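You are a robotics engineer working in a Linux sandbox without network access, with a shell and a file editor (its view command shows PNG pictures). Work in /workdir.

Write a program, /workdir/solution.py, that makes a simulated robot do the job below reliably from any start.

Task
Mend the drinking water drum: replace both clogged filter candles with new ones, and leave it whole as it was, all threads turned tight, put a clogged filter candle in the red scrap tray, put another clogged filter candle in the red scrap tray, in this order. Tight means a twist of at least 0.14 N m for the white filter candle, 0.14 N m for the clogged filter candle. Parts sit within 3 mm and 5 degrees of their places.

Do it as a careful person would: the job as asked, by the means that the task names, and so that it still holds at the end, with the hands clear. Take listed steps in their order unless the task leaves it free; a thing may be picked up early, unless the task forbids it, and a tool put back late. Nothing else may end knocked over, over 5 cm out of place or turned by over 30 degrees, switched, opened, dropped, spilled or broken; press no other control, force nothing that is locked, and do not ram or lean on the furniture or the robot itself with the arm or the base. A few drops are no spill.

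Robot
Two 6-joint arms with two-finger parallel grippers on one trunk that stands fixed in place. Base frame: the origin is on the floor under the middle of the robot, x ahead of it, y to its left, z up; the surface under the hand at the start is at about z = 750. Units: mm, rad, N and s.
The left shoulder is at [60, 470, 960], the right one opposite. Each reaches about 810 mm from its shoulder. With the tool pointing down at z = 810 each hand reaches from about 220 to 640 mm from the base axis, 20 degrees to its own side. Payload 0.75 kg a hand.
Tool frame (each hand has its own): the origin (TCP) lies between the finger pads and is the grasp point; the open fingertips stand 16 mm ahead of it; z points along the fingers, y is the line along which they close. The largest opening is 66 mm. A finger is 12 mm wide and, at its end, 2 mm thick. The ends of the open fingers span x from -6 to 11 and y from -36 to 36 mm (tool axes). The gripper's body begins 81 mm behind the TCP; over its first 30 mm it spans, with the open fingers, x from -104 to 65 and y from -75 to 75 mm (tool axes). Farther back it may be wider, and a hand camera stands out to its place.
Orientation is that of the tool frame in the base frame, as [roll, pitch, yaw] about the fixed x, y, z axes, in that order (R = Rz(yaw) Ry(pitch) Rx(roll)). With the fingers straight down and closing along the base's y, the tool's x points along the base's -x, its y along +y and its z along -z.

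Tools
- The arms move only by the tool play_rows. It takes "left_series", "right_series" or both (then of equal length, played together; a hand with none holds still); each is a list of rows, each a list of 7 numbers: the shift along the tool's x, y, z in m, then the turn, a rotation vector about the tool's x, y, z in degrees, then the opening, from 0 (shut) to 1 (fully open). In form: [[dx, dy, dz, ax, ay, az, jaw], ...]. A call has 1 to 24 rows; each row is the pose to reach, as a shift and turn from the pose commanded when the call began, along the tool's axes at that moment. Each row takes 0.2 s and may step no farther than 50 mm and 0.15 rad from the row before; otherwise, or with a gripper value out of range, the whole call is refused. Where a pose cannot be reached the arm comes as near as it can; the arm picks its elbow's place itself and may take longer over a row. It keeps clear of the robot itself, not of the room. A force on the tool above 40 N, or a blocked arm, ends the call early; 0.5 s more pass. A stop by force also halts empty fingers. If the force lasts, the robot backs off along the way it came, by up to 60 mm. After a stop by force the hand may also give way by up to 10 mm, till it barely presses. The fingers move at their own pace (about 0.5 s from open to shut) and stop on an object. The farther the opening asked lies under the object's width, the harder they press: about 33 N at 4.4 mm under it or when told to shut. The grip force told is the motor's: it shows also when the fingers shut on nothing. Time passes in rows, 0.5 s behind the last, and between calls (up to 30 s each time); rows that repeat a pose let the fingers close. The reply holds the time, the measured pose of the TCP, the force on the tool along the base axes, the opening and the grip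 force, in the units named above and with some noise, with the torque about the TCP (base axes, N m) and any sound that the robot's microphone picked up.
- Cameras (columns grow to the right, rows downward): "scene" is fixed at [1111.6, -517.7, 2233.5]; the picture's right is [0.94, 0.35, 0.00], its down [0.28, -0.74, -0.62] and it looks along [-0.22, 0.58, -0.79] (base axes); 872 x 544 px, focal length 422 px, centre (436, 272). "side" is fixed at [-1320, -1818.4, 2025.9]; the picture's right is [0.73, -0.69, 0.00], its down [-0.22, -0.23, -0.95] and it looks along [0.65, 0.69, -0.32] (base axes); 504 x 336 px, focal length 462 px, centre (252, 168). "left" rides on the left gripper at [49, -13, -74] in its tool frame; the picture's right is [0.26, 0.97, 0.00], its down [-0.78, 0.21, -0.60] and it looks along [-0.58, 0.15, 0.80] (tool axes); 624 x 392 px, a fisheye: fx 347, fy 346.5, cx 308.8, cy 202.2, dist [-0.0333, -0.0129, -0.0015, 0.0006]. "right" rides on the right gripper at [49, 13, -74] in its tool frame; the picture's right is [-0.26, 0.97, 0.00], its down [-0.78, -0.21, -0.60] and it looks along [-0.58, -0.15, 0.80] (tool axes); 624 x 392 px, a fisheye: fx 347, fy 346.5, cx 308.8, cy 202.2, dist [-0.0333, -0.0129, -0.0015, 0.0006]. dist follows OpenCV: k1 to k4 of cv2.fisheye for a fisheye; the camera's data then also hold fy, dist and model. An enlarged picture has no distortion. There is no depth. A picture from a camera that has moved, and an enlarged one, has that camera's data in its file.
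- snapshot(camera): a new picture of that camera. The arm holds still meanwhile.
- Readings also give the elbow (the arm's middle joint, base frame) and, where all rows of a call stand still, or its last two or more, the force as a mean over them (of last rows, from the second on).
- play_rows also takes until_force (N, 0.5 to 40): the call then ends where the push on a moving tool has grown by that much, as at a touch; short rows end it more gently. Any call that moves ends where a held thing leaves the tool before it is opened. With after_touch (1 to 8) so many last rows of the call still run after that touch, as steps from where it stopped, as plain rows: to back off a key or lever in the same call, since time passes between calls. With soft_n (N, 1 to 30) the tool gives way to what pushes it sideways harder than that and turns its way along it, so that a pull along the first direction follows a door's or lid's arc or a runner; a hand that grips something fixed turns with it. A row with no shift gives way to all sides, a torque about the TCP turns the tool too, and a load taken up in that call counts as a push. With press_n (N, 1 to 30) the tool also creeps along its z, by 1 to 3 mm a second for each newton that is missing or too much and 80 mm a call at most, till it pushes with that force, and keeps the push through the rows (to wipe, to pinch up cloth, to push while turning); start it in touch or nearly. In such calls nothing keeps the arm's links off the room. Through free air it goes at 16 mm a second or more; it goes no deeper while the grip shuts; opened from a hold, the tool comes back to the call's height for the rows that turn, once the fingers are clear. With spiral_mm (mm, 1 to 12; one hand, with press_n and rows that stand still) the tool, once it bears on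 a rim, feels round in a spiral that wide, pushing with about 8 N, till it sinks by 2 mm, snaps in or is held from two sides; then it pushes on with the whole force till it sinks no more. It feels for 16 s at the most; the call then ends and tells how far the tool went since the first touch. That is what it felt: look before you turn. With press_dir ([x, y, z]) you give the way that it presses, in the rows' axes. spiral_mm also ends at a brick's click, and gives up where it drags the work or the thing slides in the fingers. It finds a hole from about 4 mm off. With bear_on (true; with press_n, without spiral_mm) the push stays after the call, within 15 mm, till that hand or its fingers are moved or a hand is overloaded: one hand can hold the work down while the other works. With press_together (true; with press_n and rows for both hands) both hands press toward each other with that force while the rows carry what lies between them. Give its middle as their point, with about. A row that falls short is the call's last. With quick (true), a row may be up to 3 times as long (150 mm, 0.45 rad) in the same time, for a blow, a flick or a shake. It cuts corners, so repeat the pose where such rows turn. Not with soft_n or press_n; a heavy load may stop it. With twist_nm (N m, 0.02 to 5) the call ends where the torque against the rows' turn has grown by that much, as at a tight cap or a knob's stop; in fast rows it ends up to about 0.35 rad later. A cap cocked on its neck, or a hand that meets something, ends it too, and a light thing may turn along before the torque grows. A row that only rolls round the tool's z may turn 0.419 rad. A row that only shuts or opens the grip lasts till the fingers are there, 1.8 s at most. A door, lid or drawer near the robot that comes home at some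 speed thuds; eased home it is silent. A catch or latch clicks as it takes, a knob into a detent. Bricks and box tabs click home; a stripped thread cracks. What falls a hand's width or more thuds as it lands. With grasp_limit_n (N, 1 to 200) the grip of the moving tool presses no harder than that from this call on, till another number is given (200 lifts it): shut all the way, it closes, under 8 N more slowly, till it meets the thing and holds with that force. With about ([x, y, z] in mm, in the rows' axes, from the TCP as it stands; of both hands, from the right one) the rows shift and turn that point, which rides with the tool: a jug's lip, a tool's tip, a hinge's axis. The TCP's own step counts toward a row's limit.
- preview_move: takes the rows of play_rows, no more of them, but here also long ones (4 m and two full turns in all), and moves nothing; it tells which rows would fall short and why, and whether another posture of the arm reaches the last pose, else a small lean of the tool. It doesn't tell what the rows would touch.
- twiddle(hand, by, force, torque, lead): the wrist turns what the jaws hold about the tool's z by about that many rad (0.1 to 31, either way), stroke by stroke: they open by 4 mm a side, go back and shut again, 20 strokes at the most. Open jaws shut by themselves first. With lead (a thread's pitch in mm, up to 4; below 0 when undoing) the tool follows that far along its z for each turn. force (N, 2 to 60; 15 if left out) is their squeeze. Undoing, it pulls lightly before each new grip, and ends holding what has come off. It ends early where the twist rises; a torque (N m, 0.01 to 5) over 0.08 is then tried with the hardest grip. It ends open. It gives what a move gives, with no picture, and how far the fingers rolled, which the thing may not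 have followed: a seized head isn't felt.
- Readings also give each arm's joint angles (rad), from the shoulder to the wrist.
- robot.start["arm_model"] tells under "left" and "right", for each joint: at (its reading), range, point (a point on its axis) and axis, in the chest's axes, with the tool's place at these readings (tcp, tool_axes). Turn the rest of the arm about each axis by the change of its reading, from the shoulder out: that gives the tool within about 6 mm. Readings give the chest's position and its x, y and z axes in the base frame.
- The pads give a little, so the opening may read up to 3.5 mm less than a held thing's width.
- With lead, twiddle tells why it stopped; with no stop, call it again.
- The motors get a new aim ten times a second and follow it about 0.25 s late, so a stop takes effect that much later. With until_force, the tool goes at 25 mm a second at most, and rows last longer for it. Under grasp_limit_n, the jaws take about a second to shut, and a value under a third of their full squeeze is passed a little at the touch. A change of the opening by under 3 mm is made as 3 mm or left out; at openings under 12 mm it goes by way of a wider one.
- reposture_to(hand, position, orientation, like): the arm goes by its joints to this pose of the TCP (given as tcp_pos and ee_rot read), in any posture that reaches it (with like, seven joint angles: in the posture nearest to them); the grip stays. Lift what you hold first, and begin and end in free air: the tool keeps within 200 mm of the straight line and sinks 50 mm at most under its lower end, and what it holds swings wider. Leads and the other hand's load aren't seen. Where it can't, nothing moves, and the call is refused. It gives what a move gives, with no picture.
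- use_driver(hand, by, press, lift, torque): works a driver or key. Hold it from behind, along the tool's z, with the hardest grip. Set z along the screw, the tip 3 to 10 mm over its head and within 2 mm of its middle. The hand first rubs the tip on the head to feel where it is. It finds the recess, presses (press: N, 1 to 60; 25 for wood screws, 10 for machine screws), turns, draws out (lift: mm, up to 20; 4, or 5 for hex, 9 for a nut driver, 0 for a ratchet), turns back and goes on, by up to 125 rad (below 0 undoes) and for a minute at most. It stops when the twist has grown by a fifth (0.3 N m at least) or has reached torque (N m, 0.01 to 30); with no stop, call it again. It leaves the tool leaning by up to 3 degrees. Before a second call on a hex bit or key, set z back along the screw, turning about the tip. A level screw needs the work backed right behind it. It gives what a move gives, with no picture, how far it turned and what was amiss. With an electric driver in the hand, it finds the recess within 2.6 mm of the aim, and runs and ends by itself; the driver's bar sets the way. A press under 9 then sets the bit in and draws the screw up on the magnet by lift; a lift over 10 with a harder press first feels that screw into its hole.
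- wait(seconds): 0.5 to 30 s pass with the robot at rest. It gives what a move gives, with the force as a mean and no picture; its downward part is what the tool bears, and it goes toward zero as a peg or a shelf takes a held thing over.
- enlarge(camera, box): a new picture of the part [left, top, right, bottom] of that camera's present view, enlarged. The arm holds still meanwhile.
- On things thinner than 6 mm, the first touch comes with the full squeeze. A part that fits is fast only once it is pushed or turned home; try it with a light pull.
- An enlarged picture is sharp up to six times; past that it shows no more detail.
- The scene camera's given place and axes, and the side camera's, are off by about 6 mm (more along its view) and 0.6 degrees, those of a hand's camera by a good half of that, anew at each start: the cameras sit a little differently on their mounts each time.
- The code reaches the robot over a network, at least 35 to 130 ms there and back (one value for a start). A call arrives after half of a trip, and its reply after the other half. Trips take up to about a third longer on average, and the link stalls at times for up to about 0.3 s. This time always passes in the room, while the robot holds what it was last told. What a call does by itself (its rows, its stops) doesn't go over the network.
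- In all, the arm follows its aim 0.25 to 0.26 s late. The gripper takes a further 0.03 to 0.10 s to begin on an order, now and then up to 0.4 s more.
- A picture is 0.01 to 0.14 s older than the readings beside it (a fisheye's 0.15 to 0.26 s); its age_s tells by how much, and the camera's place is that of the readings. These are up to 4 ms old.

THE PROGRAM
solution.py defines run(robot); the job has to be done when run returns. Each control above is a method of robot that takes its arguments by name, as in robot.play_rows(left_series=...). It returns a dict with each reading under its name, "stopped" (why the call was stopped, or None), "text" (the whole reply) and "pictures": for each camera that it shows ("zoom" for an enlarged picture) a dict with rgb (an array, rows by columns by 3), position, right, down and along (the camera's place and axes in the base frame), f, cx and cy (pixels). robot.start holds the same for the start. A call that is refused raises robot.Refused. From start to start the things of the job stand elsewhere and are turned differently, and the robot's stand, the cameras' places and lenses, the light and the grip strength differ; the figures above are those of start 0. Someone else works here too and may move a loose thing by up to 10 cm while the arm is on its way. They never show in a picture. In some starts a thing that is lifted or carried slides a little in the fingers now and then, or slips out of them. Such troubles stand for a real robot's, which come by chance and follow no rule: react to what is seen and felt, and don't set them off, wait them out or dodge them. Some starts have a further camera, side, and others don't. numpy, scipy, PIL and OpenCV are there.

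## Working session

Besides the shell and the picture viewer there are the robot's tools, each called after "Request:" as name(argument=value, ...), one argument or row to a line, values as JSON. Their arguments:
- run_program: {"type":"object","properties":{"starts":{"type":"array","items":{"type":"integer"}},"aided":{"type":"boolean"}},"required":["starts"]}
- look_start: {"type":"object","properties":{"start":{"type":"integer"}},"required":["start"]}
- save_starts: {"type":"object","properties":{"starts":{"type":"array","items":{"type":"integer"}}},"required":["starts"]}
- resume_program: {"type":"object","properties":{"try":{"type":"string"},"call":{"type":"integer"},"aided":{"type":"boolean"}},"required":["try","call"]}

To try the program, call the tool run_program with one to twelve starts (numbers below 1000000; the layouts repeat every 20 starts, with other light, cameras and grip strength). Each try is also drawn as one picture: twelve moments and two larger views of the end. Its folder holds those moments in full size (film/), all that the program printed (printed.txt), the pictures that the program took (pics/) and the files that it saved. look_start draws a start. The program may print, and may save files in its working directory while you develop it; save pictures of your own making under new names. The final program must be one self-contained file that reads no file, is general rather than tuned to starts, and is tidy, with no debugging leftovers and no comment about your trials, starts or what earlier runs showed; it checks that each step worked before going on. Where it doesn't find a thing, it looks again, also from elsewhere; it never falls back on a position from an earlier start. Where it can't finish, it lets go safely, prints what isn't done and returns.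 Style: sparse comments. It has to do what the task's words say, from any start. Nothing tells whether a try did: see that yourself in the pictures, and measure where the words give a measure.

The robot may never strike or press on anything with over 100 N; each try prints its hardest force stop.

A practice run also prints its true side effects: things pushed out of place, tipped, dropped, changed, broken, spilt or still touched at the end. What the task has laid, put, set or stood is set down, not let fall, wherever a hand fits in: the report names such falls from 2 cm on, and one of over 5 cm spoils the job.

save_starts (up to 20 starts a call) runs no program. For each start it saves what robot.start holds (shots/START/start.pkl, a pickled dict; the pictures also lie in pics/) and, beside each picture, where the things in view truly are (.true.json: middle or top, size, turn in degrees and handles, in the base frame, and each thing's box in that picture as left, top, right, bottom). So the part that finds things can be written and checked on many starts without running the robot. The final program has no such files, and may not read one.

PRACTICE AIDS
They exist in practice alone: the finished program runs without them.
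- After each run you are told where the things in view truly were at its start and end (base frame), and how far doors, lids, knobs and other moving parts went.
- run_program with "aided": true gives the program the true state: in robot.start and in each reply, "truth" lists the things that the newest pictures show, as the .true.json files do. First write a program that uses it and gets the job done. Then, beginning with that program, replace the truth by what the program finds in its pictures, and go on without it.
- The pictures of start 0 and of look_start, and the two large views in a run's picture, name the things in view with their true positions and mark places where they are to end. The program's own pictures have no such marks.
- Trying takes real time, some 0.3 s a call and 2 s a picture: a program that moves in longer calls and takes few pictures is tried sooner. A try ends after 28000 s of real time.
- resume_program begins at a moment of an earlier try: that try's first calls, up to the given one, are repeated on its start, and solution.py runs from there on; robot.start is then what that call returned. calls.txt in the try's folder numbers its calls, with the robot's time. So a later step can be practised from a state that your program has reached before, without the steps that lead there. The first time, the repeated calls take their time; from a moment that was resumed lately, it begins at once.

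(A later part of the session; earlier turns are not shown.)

Request:
run_program(
  starts=[19,39,10,30,12,32,2,7,1,5,0,11],
  aided=true,
)

```text
start 19: the program ran to its end; ended at 703 s after 326 calls; force stops 0; side effects: wf old1 is still touched; wf old1 was dropped, not set down; clogged filter candle was let fall 16 cm into its place; picture: runs/029_start19/film.png
truly, at the start (base frame, mm): drum lid middle [530.0, 350.0, 930.0], turned -90.0 degrees; white filter candle middle [435.0, -95.0, 826.0], turned -90.0 degrees; white filter candle middle [435.0, -185.0, 826.0], turned -90.0 degrees; scrap top [573.0, -135.0, 763.0], turned -90.0 degrees; red scrap tray middle [573.0, -135.0, 786.0], turned -90.0 degrees
truly, at the end (base frame, mm): drum lid middle [702.0, 532.0, 780.0], turned -90.0 degrees; white filter candle middle [435.0, -95.0, 826.0], turned -90.0 degrees; white filter candle middle [435.0, -185.0, 826.0], turned -90.0 degrees; clogged filter candle middle [447.0, 60.0, 783.0], turned -46.0 degrees; clogged filter candle middle [577.0, 359.0, 1060.0], turned 121.0 degrees; scrap top [573.0, -135.0, 763.0], turned -90.0 degrees; filter drum middle [532.0, 351.0, 838.0], turned -90.0 degrees; filter board middle [665.0, 150.0, 762.0], turned -90.0 degrees; filter leaflet middle [846.0, 144.0, 892.0], turned -90.0 degrees
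Trouble: the clogged candle slipped out of the left hand.
Trouble: the left hand has no place for the clogged candle.
Trouble: the left hand has no place for the clogged candle.
Trouble: the left hand has no place for the clogged candle.
Trouble: the left hand has no place for the clogged candle.
Trouble: the left hand has no place for the clogged candle.
Trouble: the left hand has no place for the clogged candle.
Trouble: the left hand has no place for the clogged candle.
Trouble: the left hand has no place for the clogged candle.
Trouble: the left hand has no place for the clogged candle.
Trouble: the left hand has no place for the clogged candle.
Trouble: the left hand has no place for the clogged candle.
Trouble: the left hand has no place for the clogged candle.
Trouble: the left hand has no place for the clogged candle.
e 1773, in attempt
    step(*arguments)
    ~~~~^^^^^^^^^^^^
  File "solution.py", line 1882, in logged
    if DEV['troubles']>DEV.get('most',9): raise RuntimeError('too many troubles')
                                          ^^^^^^^^^^^^^^^^^^^^^^^^^^^^^^^^^^^^^^^
RuntimeError: too many troubles

start 39: the program ran to its end; ended at 664 s after 315 calls; force stops 0; side effects: wf old1 is still touched; picture: runs/029_start39/film.png
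truly, at the start (base frame, mm): drum lid middle [530.0, 350.0, 930.0], turned -90.0 degrees; white filter candle middle [435.0, -95.0, 826.0], turned -90.0 degrees; white filter candle middle [435.0, -185.0, 826.0], turned -90.0 degrees; scrap top [573.0, -135.0, 763.0], turned -90.0 degrees; filter drum middle [530.0, 350.0, 838.0], turned -90.0 degrees; red scrap tray middle [573.0, -135.0, 786.0], turned -90.0 degrees
truly, at the end (base frame, mm): drum lid middle [702.0, 532.0, 780.0], turned -91.0 degrees; white filter candle middle [435.0, -95.0, 826.0], turned -90.0 degrees; white filter candle middle [435.0, -185.0, 826.0], turned -90.0 degrees; clogged filter candle middle [446.0, 58.0, 783.0], turned -46.0 degrees; clogged filter candle middle [505.0, 384.0, 1038.0], turned 25.0 degrees; scrap top [573.0, -135.0, 763.0], turned -90.0 degrees; filter drum middle [522.0, 365.0, 838.0], turned -88.0 degrees; filter board middle [665.0, 150.0, 762.0], turned -90.0 degrees; filter leaflet middle [846.0, 144.0, 892.0], turned -90.0 degrees
Trouble: the clogged candle slipped out of the left hand.
Trouble: the left hand has no place for the clogged candle.
Trouble: the left hand has no place for the clogged candle.
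Trouble: the left hand has no place for the clogged candle.
Trouble: the left hand has no place for the clogged candle.
Trouble: the left hand has no place for the clogged candle.
Trouble: the left hand has no place for the clogged candle.
Trouble: the left hand has no place for the clogged candle.
Trouble: the left hand has no place for the clogged candle.
Trouble: the left hand has no place for the clogged candle.
Trouble: the left hand has no place for the clogged candle.
Trouble: the left hand has no place for the clogged candle.
Trouble: the left hand has no place for the clogged candle.
Trouble: the left hand has no place for the clogged candle.
e 1773, in attempt
    step(*arguments)
    ~~~~^^^^^^^^^^^^
  File "solution.py", line 1882, in logged
    if DEV['troubles']>DEV.get('most',9): raise RuntimeError('too many troubles')
                                          ^^^^^^^^^^^^^^^^^^^^^^^^^^^^^^^^^^^^^^^
RuntimeError: too many troubles

start 10: the program ran to its end; ended at 1743 s after 463 calls; force stops 0; side effects: wf new1 on the floor; picture: runs/029_start10/film.png
truly, at the start (base frame, mm): drum lid middle [530.0, 150.0, 930.0], turned -90.0 degrees; white filter candle middle [435.0, -295.0, 826.0], turned -90.0 degrees; white filter candle middle [435.0, -385.0, 826.0], turned -90.0 degrees; scrap top [573.0, -335.0, 763.0], turned -90.0 degrees
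truly, at the end (base frame, mm): drum lid middle [705.0, 330.0, 780.0], turned -90.0 degrees; white filter candle middle [435.0, -295.0, 826.0], turned -90.0 degrees; white filter candle middle [465.0, 228.0, 25.0], turned 43.0 degrees; clogged filter candle middle [498.0, 221.0, 849.0], turned -92.0 degrees; clogged filter candle middle [509.0, -36.0, 784.0], turned 138.0 degrees; scrap top [573.0, -335.0, 763.0], turned -90.0 degrees
Trouble: the new candle slipped out of the right hand.
Trouble: the new candle cannot be found.
Trouble: the new candle cannot be found.
Trouble: the new candle cannot be found.
Trouble: the new candle cannot be found.
Trouble: the new candle cannot be found.
Trouble: the new candle cannot be found.
Trouble: the new candle cannot be found.
Trouble: the new candle cannot be found.
Trouble: the new candle cannot be found.
Not done: screw a new candle tight into the far socket; unscrew the near clogged candle; lay it aside; screw a new candle tight into the near socket; put the lid back; put a clogged candle in the tray; put the other one in the tray; take the hands clear

start 30: the program ran to its end; ended at 1401 s after 806 calls; force stops 1, the hardest at 40 N; side effects: none; picture: runs/029_start30/film.png
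truly, at the start (base frame, mm): drum lid middle [530.0, 150.0, 930.0], turned -90.0 degrees; white filter candle middle [435.0, -295.0, 826.0], turned -90.0 degrees; white filter candle middle [435.0, -385.0, 826.0], turned -90.0 degrees; scrap top [573.0, -335.0, 763.0], turned -90.0 degrees
truly, at the end (base frame, mm): drum lid middle [498.0, 172.0, 930.0], turned -89.0 degrees; white filter candle middle [498.0, 221.0, 849.0], turned 15.0 degrees; white filter candle middle [495.0, 121.0, 849.0], turned 127.0 degrees; clogged filter candle middle [574.0, -290.0, 787.0], turned 99.0 degrees; clogged filter candle middle [577.0, -380.0, 787.0], turned -99.0 degrees; scrap top [574.0, -335.0, 763.0], turned -90.0 degrees
Trouble: the clogged candle slipped out of the left hand.
Trouble: the new candle has not come along.
Done.

start 12: the program ran to its end; ended at 1386 s after 809 calls; force stops 0; side effects: none; picture: runs/029_start12/film.png
truly, at the start (base frame, mm): drum lid middle [530.0, 300.0, 930.0], turned -90.0 degrees; white filter candle middle [435.0, -145.0, 826.0], turned -90.0 degrees; white filter candle middle [435.0, -235.0, 826.0], turned -90.0 degrees; scrap top [573.0, -185.0, 763.0], turned -90.0 degrees; red scrap tray middle [573.0, -185.0, 786.0], turned -90.0 degrees
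truly, at the end (base frame, mm): drum lid middle [525.0, 295.0, 930.0], turned -91.0 degrees; white filter candle middle [523.0, 345.0, 849.0], turned 75.0 degrees; white filter candle middle [521.0, 245.0, 849.0], turned 154.0 degrees; clogged filter candle middle [581.0, -228.0, 787.0], turned 86.0 degrees; clogged filter candle middle [585.0, -137.0, 787.0], turned 103.0 degrees; scrap top [578.0, -182.0, 763.0], turned -90.0 degrees
Trouble: the clogged candle slipped out of the left hand.
Trouble: the new candle has not come along.
Trouble: the lid slipped out of the left hand.
Done.

start 32: the program ran to its end; ended at 1194 s after 686 calls; force stops 0; side effects: none; picture: runs/029_start32/film.png
truly, at the start (base frame, mm): drum lid middle [530.0, 300.0, 930.0], turned -90.0 degrees; white filter candle middle [435.0, -145.0, 826.0], turned -90.0 degrees; white filter candle middle [435.0, -235.0, 826.0], turned -90.0 degrees; scrap top [573.0, -185.0, 763.0], turned -90.0 degrees; red scrap tray middle [573.0, -185.0, 786.0], turned -90.0 degrees
truly, at the end (base frame, mm): drum lid middle [534.0, 301.0, 930.0], turned -94.0 degrees; white filter candle middle [534.0, 352.0, 849.0], turned 85.0 degrees; white filter candle middle [531.0, 252.0, 849.0], turned 58.0 degrees; clogged filter candle middle [585.0, -230.0, 787.0], turned 87.0 degrees; clogged filter candle middle [582.0, -142.0, 787.0], turned -87.0 degrees; scrap top [574.0, -185.0, 763.0], turned -90.0 degrees
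Trouble: the clogged candle slipped out of the left hand.
Trouble: the new candle has not come along.
Done.

start 2: the program ran to its end; ended at 1264 s after 760 calls; force stops 0; side effects: none; picture: runs/029_start2/film.png
truly, at the start (base frame, mm): drum lid middle [530.0, 250.0, 930.0], turned -90.0 degrees; white filter candle middle [435.0, -195.0, 826.0], turned -90.0 degrees; white filter candle middle [435.0, -285.0, 826.0], turned -90.0 degrees; scrap top [573.0, -235.0, 763.0], turned -90.0 degrees; filter drum middle [530.0, 250.0, 838.0], turned -90.0 degrees; red scrap tray middle [573.0, -235.0, 786.0], turned -90.0 degrees
truly, at the end (base frame, mm): drum lid middle [510.0, 252.0, 930.0], turned -93.0 degrees; white filter candle middle [512.0, 302.0, 849.0], turned -86.0 degrees; white filter candle middle [505.0, 203.0, 849.0], turned 117.0 degrees; clogged filter candle middle [574.0, -282.0, 787.0], turned 97.0 degrees; clogged filter candle middle [574.0, -193.0, 787.0], turned -79.0 degrees; scrap top [574.0, -235.0, 763.0], turned -90.0 degrees
Trouble: the clogged candle slipped out of the left hand.
Trouble: the new candle has not come along.
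Done.

start 7: the program ran to its end; ended at 1748 s after 1084 calls; force stops 0; side effects: none; picture: runs/029_start7/film.png
truly, at the start (base frame, mm): drum lid middle [430.0, 350.0, 930.0], turned -90.0 degrees; white filter candle middle [335.0, -95.0, 826.0], turned -90.0 degrees; white filter candle middle [335.0, -185.0, 826.0], turned -90.0 degrees; scrap top [473.0, -135.0, 763.0], turned -90.0 degrees; red scrap tray middle [473.0, -135.0, 786.0], turned -90.0 degrees; filter drum middle [430.0, 350.0, 838.0], turned -90.0 degrees
truly, at the end (base frame, mm): drum lid middle [416.0, 358.0, 930.0], turned -93.0 degrees; white filter candle middle [420.0, 409.0, 849.0], turned 2.0 degrees; white filter candle middle [413.0, 309.0, 849.0], turned -162.0 degrees; clogged filter candle middle [480.0, -174.0, 788.0], turned -100.0 degrees; clogged filter candle middle [486.0, -84.0, 787.0], turned 109.0 degrees; scrap top [475.0, -133.0, 763.0], turned -90.0 degrees
Trouble: the new candle slipped out of the right hand.
Trouble: the clogged candle slipped out of the left hand.
Trouble: the new candle has not come along.
Done.

start 1: the program ran to its end; ended at 1182 s after 709 calls; force stops 0; side effects: none; picture: runs/029_start1/film.png
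truly, at the start (base frame, mm): drum lid middle [430.0, 150.0, 930.0], turned -90.0 degrees; white filter candle middle [335.0, -295.0, 826.0], turned -90.0 degrees; white filter candle middle [335.0, -385.0, 826.0], turned -90.0 degrees; scrap top [473.0, -335.0, 763.0], turned -90.0 degrees; red scrap tray middle [473.0, -335.0, 786.0], turned -90.0 degrees; filter drum middle [430.0, 150.0, 838.0], turned -90.0 degrees; filter board middle [565.0, -50.0, 762.0], turned -90.0 degrees
truly, at the end (base frame, mm): drum lid middle [606.0, 331.0, 780.0], turned -90.0 degrees; white filter candle middle [335.0, -295.0, 826.0], turned -90.0 degrees; white filter candle middle [423.0, 157.0, 806.0], turned -153.0 degrees; clogged filter candle middle [440.0, -123.0, 783.0], turned 114.0 degrees; clogged filter candle middle [345.0, -81.0, 783.0], turned -36.0 degrees; scrap top [473.0, -335.0, 763.0], turned -90.0 degrees
Trouble: the clogged candle slipped out of the left hand.
Trouble: the new candle does not find its socket.
Trouble: the new candle does not find its socket.
Trouble: the left hand has no proper grip.
Trouble: the left hand has no proper grip.
Trouble: the left hand has no proper grip.
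Trouble: the left hand has no proper grip.
Trouble: the left hand has no proper grip.
Trouble: the left hand has no proper grip.
Trouble: the left hand has no proper grip.
Trouble: the left hand has no proper grip.
Not done: screw a new candle tight into the far socket; unscrew the near clogged candle; lay it aside; screw a new candle tight into the near socket; put the lid back; put a clogged candle in the tray; put the other one in the tray; take the hands clear

start 5: the program ran to its end; ended at 2092 s after 1163 calls; force stops 2, the hardest at 46 N; side effects: none; picture: runs/029_start5/film.png
truly, at the start (base frame, mm): drum lid middle [480.0, 350.0, 930.0], turned -90.0 degrees; white filter candle middle [385.0, -95.0, 826.0], turned -90.0 degrees; white filter candle middle [385.0, -185.0, 826.0], turned -90.0 degrees; scrap top [523.0, -135.0, 763.0], turned -90.0 degrees; red scrap tray middle [523.0, -135.0, 786.0], turned -90.0 degrees; filter drum middle [480.0, 350.0, 838.0], turned -90.0 degrees
truly, at the end (base frame, mm): drum lid middle [459.0, 357.0, 930.0], turned -100.0 degrees; white filter candle middle [468.0, 406.0, 849.0], turned 62.0 degrees; white filter candle middle [448.0, 308.0, 849.0], turned -150.0 degrees; clogged filter candle middle [532.0, -178.0, 787.0], turned -107.0 degrees; clogged filter candle middle [538.0, -94.0, 787.0], turned -89.0 degrees; scrap top [526.0, -133.0, 763.0], turned -91.0 degrees
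Trouble: the new candle slipped out of the right hand.
Trouble: the clogged candle slipped out of the left hand.
Trouble: the left hand has no room or reach.
Trouble: the left arm was stopped.
Trouble: the clogged candle was not seen at its place.
Trouble: the clogged candle has moved.
Trouble: the clogged candle slipped out of the left hand.
Trouble: the left arm was stopped.
Trouble: the drum has moved.
Trouble: the drum has moved.
Done.

start 0: the program ran to its end; ended at 1663 s after 951 calls; force stops 0; side effects: none; picture: runs/029_start0/film.png
truly, at the start (base frame, mm): drum lid middle [430.0, 250.0, 930.0], turned -90.0 degrees; white filter candle middle [335.0, -195.0, 826.0], turned -90.0 degrees; white filter candle middle [335.0, -285.0, 826.0], turned -90.0 degrees; scrap top [473.0, -235.0, 763.0], turned -90.0 degrees; filter drum middle [430.0, 250.0, 838.0], turned -90.0 degrees; red scrap tray middle [473.0, -235.0, 786.0], turned -90.0 degrees; filter board middle [565.0, 50.0, 762.0], turned -90.0 degrees
truly, at the end (base frame, mm): drum lid middle [414.0, 269.0, 930.0], turned -94.0 degrees; white filter candle middle [409.0, 222.0, 849.0], turned 77.0 degrees; clogged filter candle middle [474.0, -276.0, 787.0], turned 100.0 degrees; clogged filter candle middle [474.0, -193.0, 787.0], turned 98.0 degrees; scrap top [473.0, -234.0, 763.0], turned -90.0 degrees
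Trouble: the new candle has not come along.
Trouble: the clogged candle slipped out of the left hand.
Trouble: the left hand has no free way.
Done.

start 11: the program ran to its end; ended at 1716 s after 1058 calls; force stops 0; side effects: none; picture: runs/029_start11/film.png
truly, at the start (base frame, mm): drum lid middle [480.0, 200.0, 930.0], turned -90.0 degrees; white filter candle middle [385.0, -245.0, 826.0], turned -90.0 degrees; white filter candle middle [385.0, -335.0, 826.0], turned -90.0 degrees; scrap top [523.0, -285.0, 763.0], turned -90.0 degrees; filter drum middle [480.0, 200.0, 838.0], turned -90.0 degrees; red scrap tray middle [523.0, -285.0, 786.0], turned -90.0 degrees; filter board middle [615.0, 0.0, 762.0], turned -90.0 degrees
truly, at the end (base frame, mm): drum lid middle [474.0, 208.0, 930.0], turned -94.0 degrees; white filter candle middle [478.0, 259.0, 849.0], turned 54.0 degrees; white filter candle middle [469.0, 159.0, 849.0], turned 95.0 degrees; clogged filter candle middle [523.0, -244.0, 787.0], turned -90.0 degrees; clogged filter candle middle [524.0, -333.0, 787.0], turned 79.0 degrees; scrap top [524.0, -284.0, 763.0], turned -90.0 degrees
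Trouble: the new candle has not come along.
Trouble: the clogged candle slipped out of the left hand.
Done.
```

```bash
cd /workdir/w; for s in 19 39 10 30 12 32 2 7 1 5 0 11; do echo "-- $s: $(grep -E 'PLAN|DROP|SLIDE|FALL|FORCE|tight ' ../runs/029_start$s/log.txt | tr -s ' ' | tr '\n' ';' | cut -c1-330)"; done; n=$(grep -n "does not find" ../runs/029_start1/log.txt | head -1 | cut -d: -f1); grep -n "^==\|TROUBLE" ../runs/029_start1/log.txt | cut -c1-170
```

```text
-- 19:  PLAN {'drop': 0, 'slide': 0, 'd': 43.92708688369589, 'fall': False}; DROP 0; tight right 0 99; FORCE NEIGHBOUR; tight left 0 99; FORCE NEIGHBOUR; tight right 0 99; tight left 24 0.1;
-- 39:  PLAN {'drop': 0, 'slide': 0, 'd': 33.88320677776859, 'fall': False}; DROP 0; tight right 0 99; FORCE NEIGHBOUR; tight left 12 4.4; FORCE NEIGHBOUR;
-- 10:  PLAN {'drop': 1, 'slide': 1, 'd': 61.0, 'fall': True}; FALL 0.88;
-- 30:  PLAN {'drop': 0, 'slide': 0, 'd': 61.0, 'fall': False}; DROP 0; tight right 0 99; FORCE NEIGHBOUR; tight left 24 4.0; FORCE NEIGHBOUR; tight right 0 99; tight left 24 0.7; SLIDE 61.0;
-- 12:  PLAN {'drop': 0, 'slide': 1, 'd': 61.0, 'fall': False}; DROP 0; tight right 0 99; FORCE NEIGHBOUR; tight left 10 5.2; FORCE NEIGHBOUR; tight right 0 99; tight left 24 2.7; SLIDE 61.0;
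-- 32:  PLAN {'drop': 0, 'slide': 0, 'd': 61.0, 'fall': False}; DROP 0; SLIDE 61.0;
-- 2:  PLAN {'drop': 0, 'slide': 1, 'd': 45.58144201240379, 'fall': False}; DROP 0; tight right 0 99; FORCE NEIGHBOUR; tight left 0 99; FORCE NEIGHBOUR; SLIDE 45.58144201240379;
-- 7:  PLAN {'drop': 1, 'slide': 1, 'd': 52.61263214741459, 'fall': True}; FALL 0.24; DROP 1; tight right 0 99; FORCE NEIGHBOUR; tight left 12 4.3; FORCE NEIGHBOUR; SLIDE 52.61263214741459;
-- 1:  PLAN {'drop': 0, 'slide': 0, 'd': 44.23751068189046, 'fall': False}; DROP 0; tight right 0 99; FORCE NEIGHBOUR; tight left 0 99; FORCE NEIGHBOUR; SLIDE 44.23751068189046;
-- 5:  PLAN {'drop': 1, 'slide': 1, 'd': 39.27352597235525, 'fall': True}; FALL 0.61; DROP 1; tight right 0 99; FORCE NEIGHBOUR; tight left 0 99; FORCE NEIGHBOUR; tight right 0 99; tight left 24 2.5; tight right 0 99; tight left 24 4.8; tight right 0 99; tight left 24 9.8; tight right 0 99; tight left 24 3.2; SLIDE 39.27352597235525;
-- 0:  PLAN {'drop': 1, 'slide': 0, 'd': 45.99725980469592, 'fall': False}; SLIDE 45.99725980469592; DROP 1; tight right 0 99; FORCE NEIGHBOUR; tight left 1 6.6; FORCE NEIGHBOUR;
-- 11:  PLAN {'drop': 1, 'slide': 0, 'd': 61.0, 'fall': False}; SLIDE 61.0; DROP 1; tight right 0 99; FORCE NEIGHBOUR; tight left 0 99; FORCE NEIGHBOUR; tight right 0 99; tight left 24 3.9;
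1:== wrapped [] try 0 t0
85:== open_drum [] try 0 t134.9
113:== find_sockets [] try 0 t189.8
120:== take_out [0] try 0 t196.9
218:== lay_aside ['clogged0'] try 0 t327.6
225:!! TROUBLE the clogged candle slipped out of the left hand ['lay_aside', 'check_loads']
226:== lay_aside ['clogged0'] try 1 t334.4
452:== fit [0] try 0 t658.2
700:!! TROUBLE the new candle does not find its socket ['fit', 'put_in']
702:== fit [0] try 1 t894.2
823:!! TROUBLE the new candle does not find its socket ['fit', 'put_in']
825:== fit [0] try 2 t954.8
934:!! TROUBLE the left hand has no proper grip ['fit', 'wrapped', 'turn', 'grip_socket', 'close_on']
938:== fit [0] try 3 t1045.0
956:!! TROUBLE the left hand has no proper grip ['fit', 'wrapped', 'turn', 'grip_socket', 'close_on']
960:== fit [0] try 4 t1066.2
977:!! TROUBLE the left hand has no proper grip ['fit', 'wrapped', 'turn', 'grip_socket', 'bring_near', 'slide', 'close_on']
981:== fit [0] try 5 t1091.7
995:!! TROUBLE the left hand has no proper grip ['fit', 'wrapped', 'turn', 'grip_socket', 'bring_near', 'slide', 'close_on']
999:== fit [0] try 6 t1108.3
1011:!! TROUBLE the left hand has no proper grip ['fit', 'wrapped', 'turn', 'grip_socket', 'bring_near', 'slide', 'close_on']
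1015:== fit [0] try 7 t1122.7
1027:!! TROUBLE the left hand has no proper grip ['fit', 'wrapped', 'turn', 'grip_socket', 'bring_near', 'slide', 'close_on']
1031:== fit [0] try 8 t1138.6
1044:!! TROUBLE the left hand has no proper grip ['fit', 'wrapped', 'turn', 'grip_socket', 'bring_near', 'slide', 'close_on']
1048:== fit [0] try 9 t1154.5
1068:!! TROUBLE the left hand has no proper grip ['fit', 'wrapped', 'turn', 'grip_socket', 'bring_near', 'slide', 'close_on']
1072:== clear [] try 0 t1176.8
```

```bash
cd /workdir/w && sed -n 590,640p ../runs/029_start1/log.txt | cut -c1-250 | grep -v "put_in.move"; echo ...; sed -n 860,935p ../runs/029_start1/log.txt | cut -c1-200 | grep -v "put_in.move"
```

```text
#416 SNAP l put_in.see drum[606,331,780]y-90t0 whit[335,-295,826]y-90t0 whit[444,78,873]y96t0 clog[440,-123,783]y114t92 clog[345,-81,783]y-36t92 DRUM[444,132,838]y-100t0 filt[746,-56,892]y-90t0 red[473,-335,786]y-90t0
     track drum 0.72/140 [443.7 132.2 840.3] tilt 0.4 yaw 91.7 err [-0.3  0.2  2.3] moved [2.4 1.2 2.3] 
     track new0 0.66/120 [443.6  77.7 876.1] tilt 0.6 err [-0.4 -0.3  3.1] moved [ 0.1  0.1 -0.1] 
     gauge [ 5.4 24.7]
#421 SNAP l put_in.see drum[606,331,780]y-90t0 whit[335,-295,826]y-90t0 whit[446,80,871]y96t0 clog[440,-123,783]y114t92 clog[345,-81,783]y-36t92 DRUM[444,132,838]y-100t0 filt[746,-56,892]y-90t0 red[473,-335,786]y-90t0
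     track drum 0.78/135 [444.5 133.1 840.7] tilt 0.2 yaw 91.7 err [0.5 1.1 2.7] moved [0.6 0.8 2.7] 
     track new0 0.67/121 [445.9  81.1 874.4] tilt 0.5 err [-0.1  1.1  3.4] moved [-0.  -0.   0.1] 
     gauge [ 2.3 22.6]
#428 SNAP l put_in.see drum[606,331,780]y-90t0 whit[335,-295,826]y-90t0 whit[448,85,871]y95t0 clog[440,-123,783]y114t92 clog[345,-81,783]y-36t92 DRUM[444,132,838]y-100t0 filt[746,-56,892]y-90t0 red[473,-335,786]y-90t0
     track drum 0.84/127 [441.2 131.2 840.3] tilt 0.6 yaw 91.7 err [-2.8 -0.8  2.3] moved [-2.8 -1.7  2.3] 
     track new0 0.67/121 [446.6  83.8 874. ] tilt 0.3 err [-1.4 -1.2  3. ] moved [-0.1 -0.   0. ] 
     gauge [ 4.6 22.4]
#430 SNAP l put_in.see drum[606,331,780]y-90t0 whit[335,-295,826]y-90t0 whit[445,78,860]y96t0 clog[440,-123,783]y114t92 clog[345,-81,783]y-36t92 DRUM[444,132,838]y-100t0 filt[746,-56,892]y-90t0 red[473,-335,786]y-90t0
     track drum 0.76/114 [444.9 133.  840.5] tilt 0.2 yaw 91.7 err [0.9 1.  2.5] moved [3.2 1.4 2.5] 
     track new0 0.68/120 [445.5  78.9 863.6] tilt 0.3 err [0.5 0.9 3.6] moved [ 0.2  0.4 -0. ] 
     gauge [ 4.  12.1]
#432 SNAP l put_in.see drum[606,331,780]y-90t0 whit[335,-295,826]y-90t0 whit[448,82,871]y95t0 clog[440,-123,783]y114t92 clog[345,-81,783]y-36t92 DRUM[444,132,838]y-100t0 filt[746,-56,892]y-90t0 red[473,-335,786]y-90t0
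     track drum 0.81/132 [443.2 132.8 840.6] tilt 0.3 yaw 91.7 err [-0.8  0.8  2.6] moved [-1.6 -0.2  2.6] 
     track new0 0.67/120 [448.   82.8 874.5] tilt 0.2 err [0.  0.8 3.5] moved [-0.  -0.1  0.1] 
     gauge [ 3.4 22.8]
#439 SNAP l put_in.see drum[606,331,780]y-90t0 whit[335,-295,826]y-90t0 whit[445,80,872]y96t0 clog[440,-123,783]y114t92 clog[345,-81,783]y-36t92 DRUM[444,132,838]y-100t0 filt[746,-56,892]y-90t0 red[473,-335,786]y-90t0
     track drum 0.76/133 [444.3 132.8 840.4] tilt 0.3 yaw 91.7 err [0.3 0.8 2.4] moved [1.2 0.1 2.4] 
     track new0 0.67/120 [444.6  80.9 875.5] tilt 0.3 err [-0.4  0.9  3.5] moved [ 0.  0. -0.] 
     gauge [ 2.4 24. ]
...
#562 SNAP l put_in.see drum[606,331,780]y-90t0 whit[335,-295,826]y-90t0 whit[449,79,860]y141t2 clog[440,-123,783]y114t92 clog[345,-81,783]y-36t92 DRUM[444,132,838]y-100t0 filt[746,-56,892]y-90t0 red[4
     track drum 0.66/111 [445.1 132.  839.8] tilt 0.1 yaw 91.0 err [ 1.1 -0.   1.8] moved [2.  0.2 1.8] 
     track new0 0.72/100 [449.   79.3 863.1] tilt 1.6 err [0.  0.3 3.1] moved [-0.3  1.2  0.2] 
     gauge [ 3.2 12.2]
#564 SNAP l put_in.see drum[606,331,780]y-90t0 whit[335,-295,826]y-90t0 whit[448,81,871]y139t0 clog[440,-123,783]y114t92 clog[345,-81,783]y-36t92 DRUM[444,132,838]y-100t0 filt[746,-56,892]y-90t0 red[4
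     track drum 0.73/126 [441.9 132.1 840. ] tilt 0.3 yaw 79.7 err [-2.1  0.1  2. ] moved [-2.9  0.3  2. ] 
     track new0 0.76/100 [447.2  81.2 873.8] tilt 0.3 err [-0.8  0.2  2.8] moved [0.  0.  0.1] 
     gauge [14.8 22.7]
#566 SNAP l put_in.see drum[606,331,780]y-90t0 whit[335,-295,826]y-90t0 whit[435,82,872]y127t0 clog[440,-123,783]y114t92 clog[345,-81,783]y-36t92 DRUM[444,132,838]y-100t0 filt[746,-56,892]y-90t0 red[4
     track drum 0.75/123 [441.9 132.2 839.8] tilt 0.2 yaw 79.6 err [-2.1  0.2  1.8] moved [ 0.  -0.1  1.8] 
     track new0 0.80/102 [433.7  82.  874.5] tilt 0.4 err [-1.3  0.   2.5] moved [-0.   0.  -0.1] 
     gauge [ 1.6 23.7]
#573 SNAP l put_in.see drum[606,331,780]y-90t0 whit[335,-295,826]y-90t0 whit[435,81,872]y127t0 clog[440,-123,783]y114t92 clog[345,-81,783]y-36t92 DRUM[444,132,838]y-100t0 filt[746,-56,892]y-90t0 red[4
     track drum 0.76/120 [443.2 132.1 839.8] tilt 0.1 yaw 79.5 err [-0.8  0.1  1.8] moved [ 1.2 -0.1  1.8] 
     track new0 0.79/102 [434.1  81.3 874.1] tilt 0.4 err [-0.9  0.3  2.1] moved [-0. -0. -0.] 
     gauge [ 2.  23.3]
#576 SNAP l put_in.see drum[606,331,780]y-90t0 whit[335,-295,826]y-90t0 whit[435,81,871]y129t0 clog[440,-123,783]y114t92 clog[345,-81,783]y-36t92 DRUM[444,132,838]y-100t0 filt[746,-56,892]y-90t0 red[4
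     track drum 0.75/117 [444.2 131.7 839.9] tilt 0.0 yaw 78.4 err [ 0.2 -0.3  1.9] moved [ 0.7 -0.5  1.9] 
     track new0 0.79/101 [434.8  81.3 873.8] tilt 0.3 err [-0.2  0.3  2.8] moved [ 0. -0.  0.] 
     gauge [ 1.7 22.9]
#578 SNAP l put_in.see drum[606,331,780]y-90t0 whit[335,-295,826]y-90t0 whit[437,81,856]y127t0 clog[440,-123,783]y114t92 clog[345,-81,783]y-36t92 DRUM[445,130,838]y-99t0 filt[746,-56,892]y-90t0 red[47
     track drum 0.74/120 [444.1 130.2 839.9] tilt 0.2 yaw 80.2 err [-0.9  0.2  1.9] moved [ 0.2 -1.4  1.9] 
     track new0 0.60/95 [436.7  80.6 856.6] tilt 0.5 err [-0.3 -0.4  0.6] moved [ 0.2  0.2 -1.5] 
     gauge [0.6 5.7]
#579 t991.9 release.press l 2 [438.7, 83.6, 900.3] q [0.71 0.57 1.31 0.28 1.06 2.2 ] F [-9.6, 7.7, -3.2] tw -0.02 w 45.6
#580 t993.6 release.grip l 2 [438.8, 83.7, 900.3] q [0.71 0.57 1.31 0.28 1.06 2.2 ] F [-2.1, 1.3, -0.6] tw 0.0 w 57.5
#581 t995.8 release.move l 8 [436.5, 106.3, 969.2] q [0.68 0.45 1.27 0.26 1.22 2.23] F [-0.2, -0.9, -9.0] tw -0.01 w 57.5
     plan [ 0.8   0.46  1.24  0.    1.23 -0.  ] [436.  81. 896.] [ 0.14 -0.15 -0.98]
#582 t996.8 close_on.grip l 2 [437.0, 105.9, 970.6] q [0.68 0.45 1.27 0.26 1.22 2.23] F [-2.1, 0.5, -7.1] tw -0.02 w 65.5
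#583 t1002.6 go.go l 24 [426.5, 96.5, 972.0] q [0.76 0.46 1.23 0.08 1.25 0.5 ] F [-13.2, 13.5, -3.5] tw -0.06 w 65.5
#584 t1005.0 go.go l 9 [424.8, 94.4, 973.4] q [ 0.79  0.46  1.22  0.03  1.26 -0.02] F [-10.9, 11.9, -4.2] tw -0.02 w 65.5
#585 SNAP l close_on.see drum[606,331,780]y-90t0 whit[335,-295,826]y-90t0 whit[439,79,856]y126t0 clog[440,-123,783]y114t92 clog[345,-81,783]y-36t92 DRUM[447,128,838]y-100t0 filt[746,-56,892]y-90t0
     track drum 0.78/310 [445.4 127.9 839.2] tilt 0.9 yaw 80.5 err [-1.6 -0.1  1.2] moved [ 2.2 -2.3  1.2] 
#586 t1006.6 close_on.move l 4 [431.4, 86.9, 943.2] q [ 0.79  0.52  1.22  0.04  1.22 -0.02] F [-13.7, 13.7, -1.8] tw 0.03 w 65.5
#587 SNAP l close_on.see drum[606,331,780]y-90t0 whit[335,-295,826]y-90t0 whit[439,79,856]y126t0 clog[440,-123,783]y114t92 clog[345,-81,783]y-36t92 DRUM[447,128,838]y-100t0 filt[746,-56,892]y-90t0
     track drum 0.78/278 [447.3 129.3 839.4] tilt 0.6 yaw 80.3 err [0.3 1.3 1.4] moved [1.4 1.  1.4] 
#588 t1008.7 close_on.move l 6 [441.9, 82.3, 899.6] q [ 0.78  0.6   1.24  0.03  1.12 -0.03] F [2.9, -3.7, 5.4] tw -0.04 w 65.5
#589 t1010.5 close_on.grip l 2 [441.9, 82.3, 899.3] q [ 0.78  0.6   1.24  0.03  1.12 -0.03] F [-4.8, 4.5, 5.5] tw -0.04 w 46.1
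#590 t1012.5 slide.move l 7 [427.8, 98.2, 897.3] q [ 0.79  0.53  1.37 -0.01  1.06  0.17] F [15.9, -17.8, -1.8] tw -0.07 w 45.7
#591 t1013.5 slide.move l 2 [426.5, 103.6, 897.3] q [ 0.79  0.52  1.39 -0.01  1.06  0.14] F [15.2, -18.3, -2.2] tw 0.02 w 45.9
#592 t1014.5 slide.move l 2 [428.7, 104.0, 898.9] q [ 0.79  0.52  1.38 -0.01  1.07  0.13] F [-16.2, 12.3, -1.5] tw 0.0 w 45.9
#593 t1015.5 release.press l 2 [429.2, 104.3, 899.8] q [ 0.78  0.52  1.38 -0.01  1.07  0.13] F [0.5, -2.7, -1.9] tw -0.03 w 45.9
#594 t1016.7 release.grip l 2 [430.9, 106.5, 900.0] q [ 0.78  0.52  1.38 -0.01  1.07  0.13] F [-0.6, -0.5, -0.8] tw -0.04 w 58.0
#595 t1019.1 release.move l 9 [418.4, 112.4, 970.6] q [0.78 0.41 1.31 0.01 1.24 0.13] F [1.2, 0.7, -7.3] tw 0.01 w 58.0
#596 SNAP l slide.see drum[606,331,780]y-90t0 whit[335,-295,826]y-90t0 whit[423,157,806]y-153t92 clog[440,-123,783]y114t92 clog[345,-81,783]y-36t92 DRUM[446,136,838]y-101t0 filt[746,-56,892]y-90t0
     track drum 0.54/330 [446.3 139.  839.5] tilt 0.2 yaw 88.2 err [0.3 3.  1.5] moved [ 18.7 -11.    1.5] 
     plan [0.78 0.72 0.76 0.   1.67 2.96] [445.  89. 896.] [ 0. -0. -1.]
#597 t1020.8 close_on.grip l 2 [418.5, 112.0, 972.3] q [0.78 0.41 1.31 0.01 1.24 0.13] F [6.0, -4.8, -4.6] tw 0.04 w 66.0
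#598 t1026.3 go.go l 24 [442.9, 96.9, 976.1] q [0.76 0.65 0.88 0.03 1.58 2.29] F [-20.0, 17.7, -8.1] tw 0.03 w 66.0
#599 t1029.1 go.go l 11 [446.8, 94.3, 975.8] q [0.76 0.73 0.74 0.03 1.69 2.95] F [-20.7, 19.3, -7.4] tw 0.01 w 66.0
#600 SNAP l close_on.see drum[606,331,780]y-90t0 whit[335,-295,826]y-90t0 whit[423,157,806]y-153t92 clog[440,-123,783]y114t92 clog[345,-81,783]y-36t92 DRUM[446,136,838]y-101t0 filt[746,-56,892]y-90t0
     track drum 0.47/312 [446.  137.8 840. ] tilt 0.2 yaw 94.0 err [-0.   1.8  2. ] moved [-0.5 -1.4  2. ] UNSURE
#601 t1031.0 close_on.move l 4 [448.5, 89.4, 942.1] q [0.76 0.75 0.82 0.03 1.6  3.04] F [6.3, -4.9, 4.5] tw 0.06 w 66.0
#602 SNAP l close_on.see drum[606,331,780]y-90t0 whit[335,-295,826]y-90t0 whit[423,157,806]y-153t92 clog[440,-123,783]y114t92 clog[345,-81,783]y-36t92 DRUM[446,136,838]y-101t0 filt[746,-56,892]y-90t0
     track drum 0.52/321 [447.8 136.8 838.2] tilt 0.3 yaw 90.1 err [1.8 0.8 0.2] moved [ 1.4 -1.   0.2] 
#603 t1033.5 close_on.move l 6 [448.4, 88.3, 898.8] q [0.77 0.76 0.95 0.01 1.45 2.98] F [5.0, -3.9, 6.1] tw -0.04 w 66.0
#604 t1034.5 close_on.move l 2 [444.3, 88.0, 896.1] q [0.77 0.76 0.95 0.03 1.45 2.97] F [1.7, -1.8, 3.1] tw -0.02 w 66.0
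#605 t1035.5 close_on.move l 2 [447.4, 87.4, 899.5] q [0.77 0.76 0.94 0.02 1.46 3.  ] F [-16.7, 16.9, -2.9] tw -0.0 w 66.0
#606 t1036.5 close_on.move l 2 [447.6, 88.5, 895.4] q [0.77 0.76 0.96 0.02 1.44 3.  ] F [21.6, -21.6, 0.3] tw 0.01 w 66.0
#607 t1037.5 close_on.move l 2 [445.6, 90.1, 897.2] q [0.77 0.75 0.96 0.01 1.45 2.98] F [1.7, -0.4, -7.3] tw -0.02 w 66.0
#608 t1038.5 close_on.move l 2 [446.0, 90.0, 897.5] q [0.77 0.75 0.95 0.02 1.45 2.97] F [-7.8, 7.8, 1.2] tw -0.03 w 66.0
#609 t1039.9 close_on.grip l 2 [446.7, 89.3, 897.5] q [0.77 0.75 0.95 0.02 1.45 2.97] F [-7.4, 7.4, 0.6] tw 0.0 w 0.0
!! TROUBLE the left hand has no proper grip ['fit', 'wrapped', 'turn', 'grip_socket', 'close_on']
#610 t1040.9 release.press l 2 [446.2, 90.2, 897.4] q [0.77 0.75 0.95 0.02 1.46 2.97] F [4.7, -4.3, 2.4] tw -0.04 w 0.0
```

```bash
cd /workdir/w && sed -n 226,560p ../runs/029_start1/log.txt | grep -E "SNAP|track drum|turn |tight|plan" | sed -E 's/drum\[[^ ]* //; s/whit\[[^ ]* //g; s/filt\[[^ ]*//; s/red\[[^ ]*//' | cut -c1-170 | grep -v "^ *plan" | sed -n 28,75p
```

```text
#233 SNAP l hand_over.passable clog[350,-93,863]y-33t30 DRUM[430,149,838]y-91t0  
#236 SNAP r close_on.see clog[349,-93,863]y-33t30 DRUM[430,149,838]y-91t0  
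#238 SNAP r close_on.see clog[349,-93,863]y-33t30 DRUM[430,149,838]y-91t0  
#245 SNAP r lay_aside.lay clog[349,-93,858]y-32t30 DRUM[430,149,838]y-91t0  
#247 SNAP r lay_aside.lay clog[438,-131,859]y110t89  DRUM[430,149,838]y-91t0 
#256 SNAP r lay.see clog[440,-123,783]y114t92  DRUM[430,149,838]y-91t0 
#259 SNAP l seek.look_at clog[440,-123,783]y114t92 clog[487,147,806]y160t92 DRUM[430,149,838]y-91t0 
     track drum 0.80/249 [427.6 149.4 839. ] tilt 0.3 yaw 88.2 err [-2.4  0.4  1. ] moved [ 0.6 -0.4  1. ] 
#264 SNAP l close_on.see clog[440,-123,783]y114t92 clog[487,147,806]y160t92 DRUM[430,149,838]y-91t0 
#266 SNAP l close_on.see clog[440,-123,783]y114t92 clog[487,147,806]y160t92 DRUM[430,149,838]y-91t0 
#276 SNAP l take.pick_up clog[440,-123,783]y114t92 clog[482,142,866]y158t93 DRUM[439,159,838]y-101t0 
#277 SNAP l pass_to.passable clog[440,-123,783]y114t92 clog[482,142,866]y158t93 DRUM[439,159,838]y-101t0 
#278 SNAP l pass_to.lay clog[440,-123,783]y114t92 clog[484,140,872]y158t94 DRUM[439,159,838]y-101t0 
#283 SNAP l pass_to.lay clog[440,-123,783]y114t92 clog[357,-65,868]y-75t90 DRUM[444,132,838]y-100t0  
#292 SNAP l lay.see clog[440,-123,783]y114t92 clog[360,-69,783]y-75t92 DRUM[444,132,838]y-100t0  
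#296 SNAP r close_on.see clog[440,-123,783]y114t92 clog[360,-69,783]y-75t92 DRUM[444,132,838]y-100t0  
#299 SNAP r close_on.see clog[440,-123,783]y114t92 clog[360,-69,783]y-75t92 DRUM[444,132,838]y-100t0  
#306 SNAP r pass_to.pick_up clog[440,-123,783]y114t92 clog[361,-67,845]y-74t92 DRUM[444,132,838]y-100t0  
#307 SNAP r lay_aside.lay clog[440,-123,783]y114t92 clog[361,-67,845]y-74t92 DRUM[444,132,838]y-100t0  
#309 SNAP r lay_aside.lay clog[440,-123,783]y114t92 clog[349,-83,869]y-36t90 DRUM[444,132,838]y-100t0  
#319 SNAP r lay.see clog[440,-123,783]y114t92 clog[345,-81,783]y-36t92 DRUM[444,132,838]y-100t0  
#323 SNAP r close_on.see clog[440,-123,783]y114t92 clog[345,-81,783]y-36t92 
#325 SNAP r close_on.see clog[440,-123,783]y114t92 clog[345,-81,783]y-36t92 
#332 SNAP r take.pick_up clog[440,-123,783]y114t92 clog[345,-81,783]y-36t92 
#334 SNAP r pass_to.passable clog[440,-123,783]y114t92 clog[345,-81,783]y-36t92 
#335 SNAP r pass_to.lay clog[440,-123,783]y114t92 clog[345,-81,783]y-36t92 
#339 SNAP r pass_to.lay clog[440,-123,783]y114t92 clog[345,-81,783]y-36t92   DRUM[444,132,838]y-100t0 jar[900,-50,861]y102t0 plas[900,-50,808]y102t0
#347 SNAP r lay.see clog[440,-123,783]y114t92 clog[345,-81,783]y-36t92   DRUM[444,132,838]y-100t0 plas[900,-50,808]y102t0 jar[900,-50,861]y102t0
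#350 SNAP r close_on.see clog[440,-123,783]y114t92 clog[345,-81,783]y-36t92   DRUM[444,132,838]y-100t0 jar[900,-50,861]y102t0 plas[900,-50,808]y102t0
#353 SNAP r close_on.see clog[440,-123,783]y114t92 clog[345,-81,783]y-36t92   DRUM[444,132,838]y-100t0 plas[900,-50,808]y102t0 jar[900,-50,861]y102t0 jar[1010,10,811]y81t
#357 SNAP r pass_to.pick_up clog[440,-123,783]y114t92 clog[345,-81,783]y-36t92  DRUM[444,132,838]y-100t0  jar[900,-50,861]y102t0 plas[900,-50,808]y102t0 jar[1010,10,811]y
#362 SNAP r hand_over.passable clog[440,-123,783]y114t92 clog[345,-81,783]y-36t92  DRUM[444,132,838]y-100t0 
#365 SNAP l close_on.see clog[440,-123,783]y114t92 clog[345,-81,783]y-36t92  DRUM[444,132,838]y-100t0 
#368 SNAP l close_on.see clog[440,-123,783]y114t92 clog[345,-81,783]y-36t92  DRUM[444,132,838]y-100t0 
#376 SNAP l fit.put_in clog[440,-123,783]y114t92 clog[345,-81,783]y-36t92 DRUM[444,132,838]y-100t0  
#380 SNAP l put_in.see clog[440,-123,783]y114t92 clog[345,-81,783]y-36t92 DRUM[444,132,838]y-100t0 
     track drum 0.78/157 [442.5 131.6 839. ] tilt 0.2 yaw 91.7 err [-1.5 -0.4  1. ] moved [ 14.7 -17.9   1. ] 
#383 SNAP l put_in.see clog[440,-123,783]y114t92 clog[345,-81,783]y-36t92 DRUM[444,132,838]y-100t0  
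     track drum 0.75/134 [442.2 132.4 840.1] tilt 0.2 yaw 91.7 err [-1.8  0.4  2.1] moved [0.  0.6 2.1] 
#390 SNAP l put_in.see clog[440,-123,783]y114t92 clog[345,-81,783]y-36t92 DRUM[444,132,838]y-100t0  
     track drum 0.74/142 [441.8 132.  840.1] tilt 0.6 yaw 91.7 err [-2.2  0.   2.1] moved [-0.   0.1  2.1] 
#397 SNAP l put_in.see clog[440,-123,783]y114t92 clog[345,-81,783]y-36t92 DRUM[444,132,838]y-100t0  
     track drum 0.79/137 [442.7 132.3 840.6] tilt 0.2 yaw 91.7 err [-1.3  0.3  2.6] moved [ 0.5 -0.1  2.6] 
```

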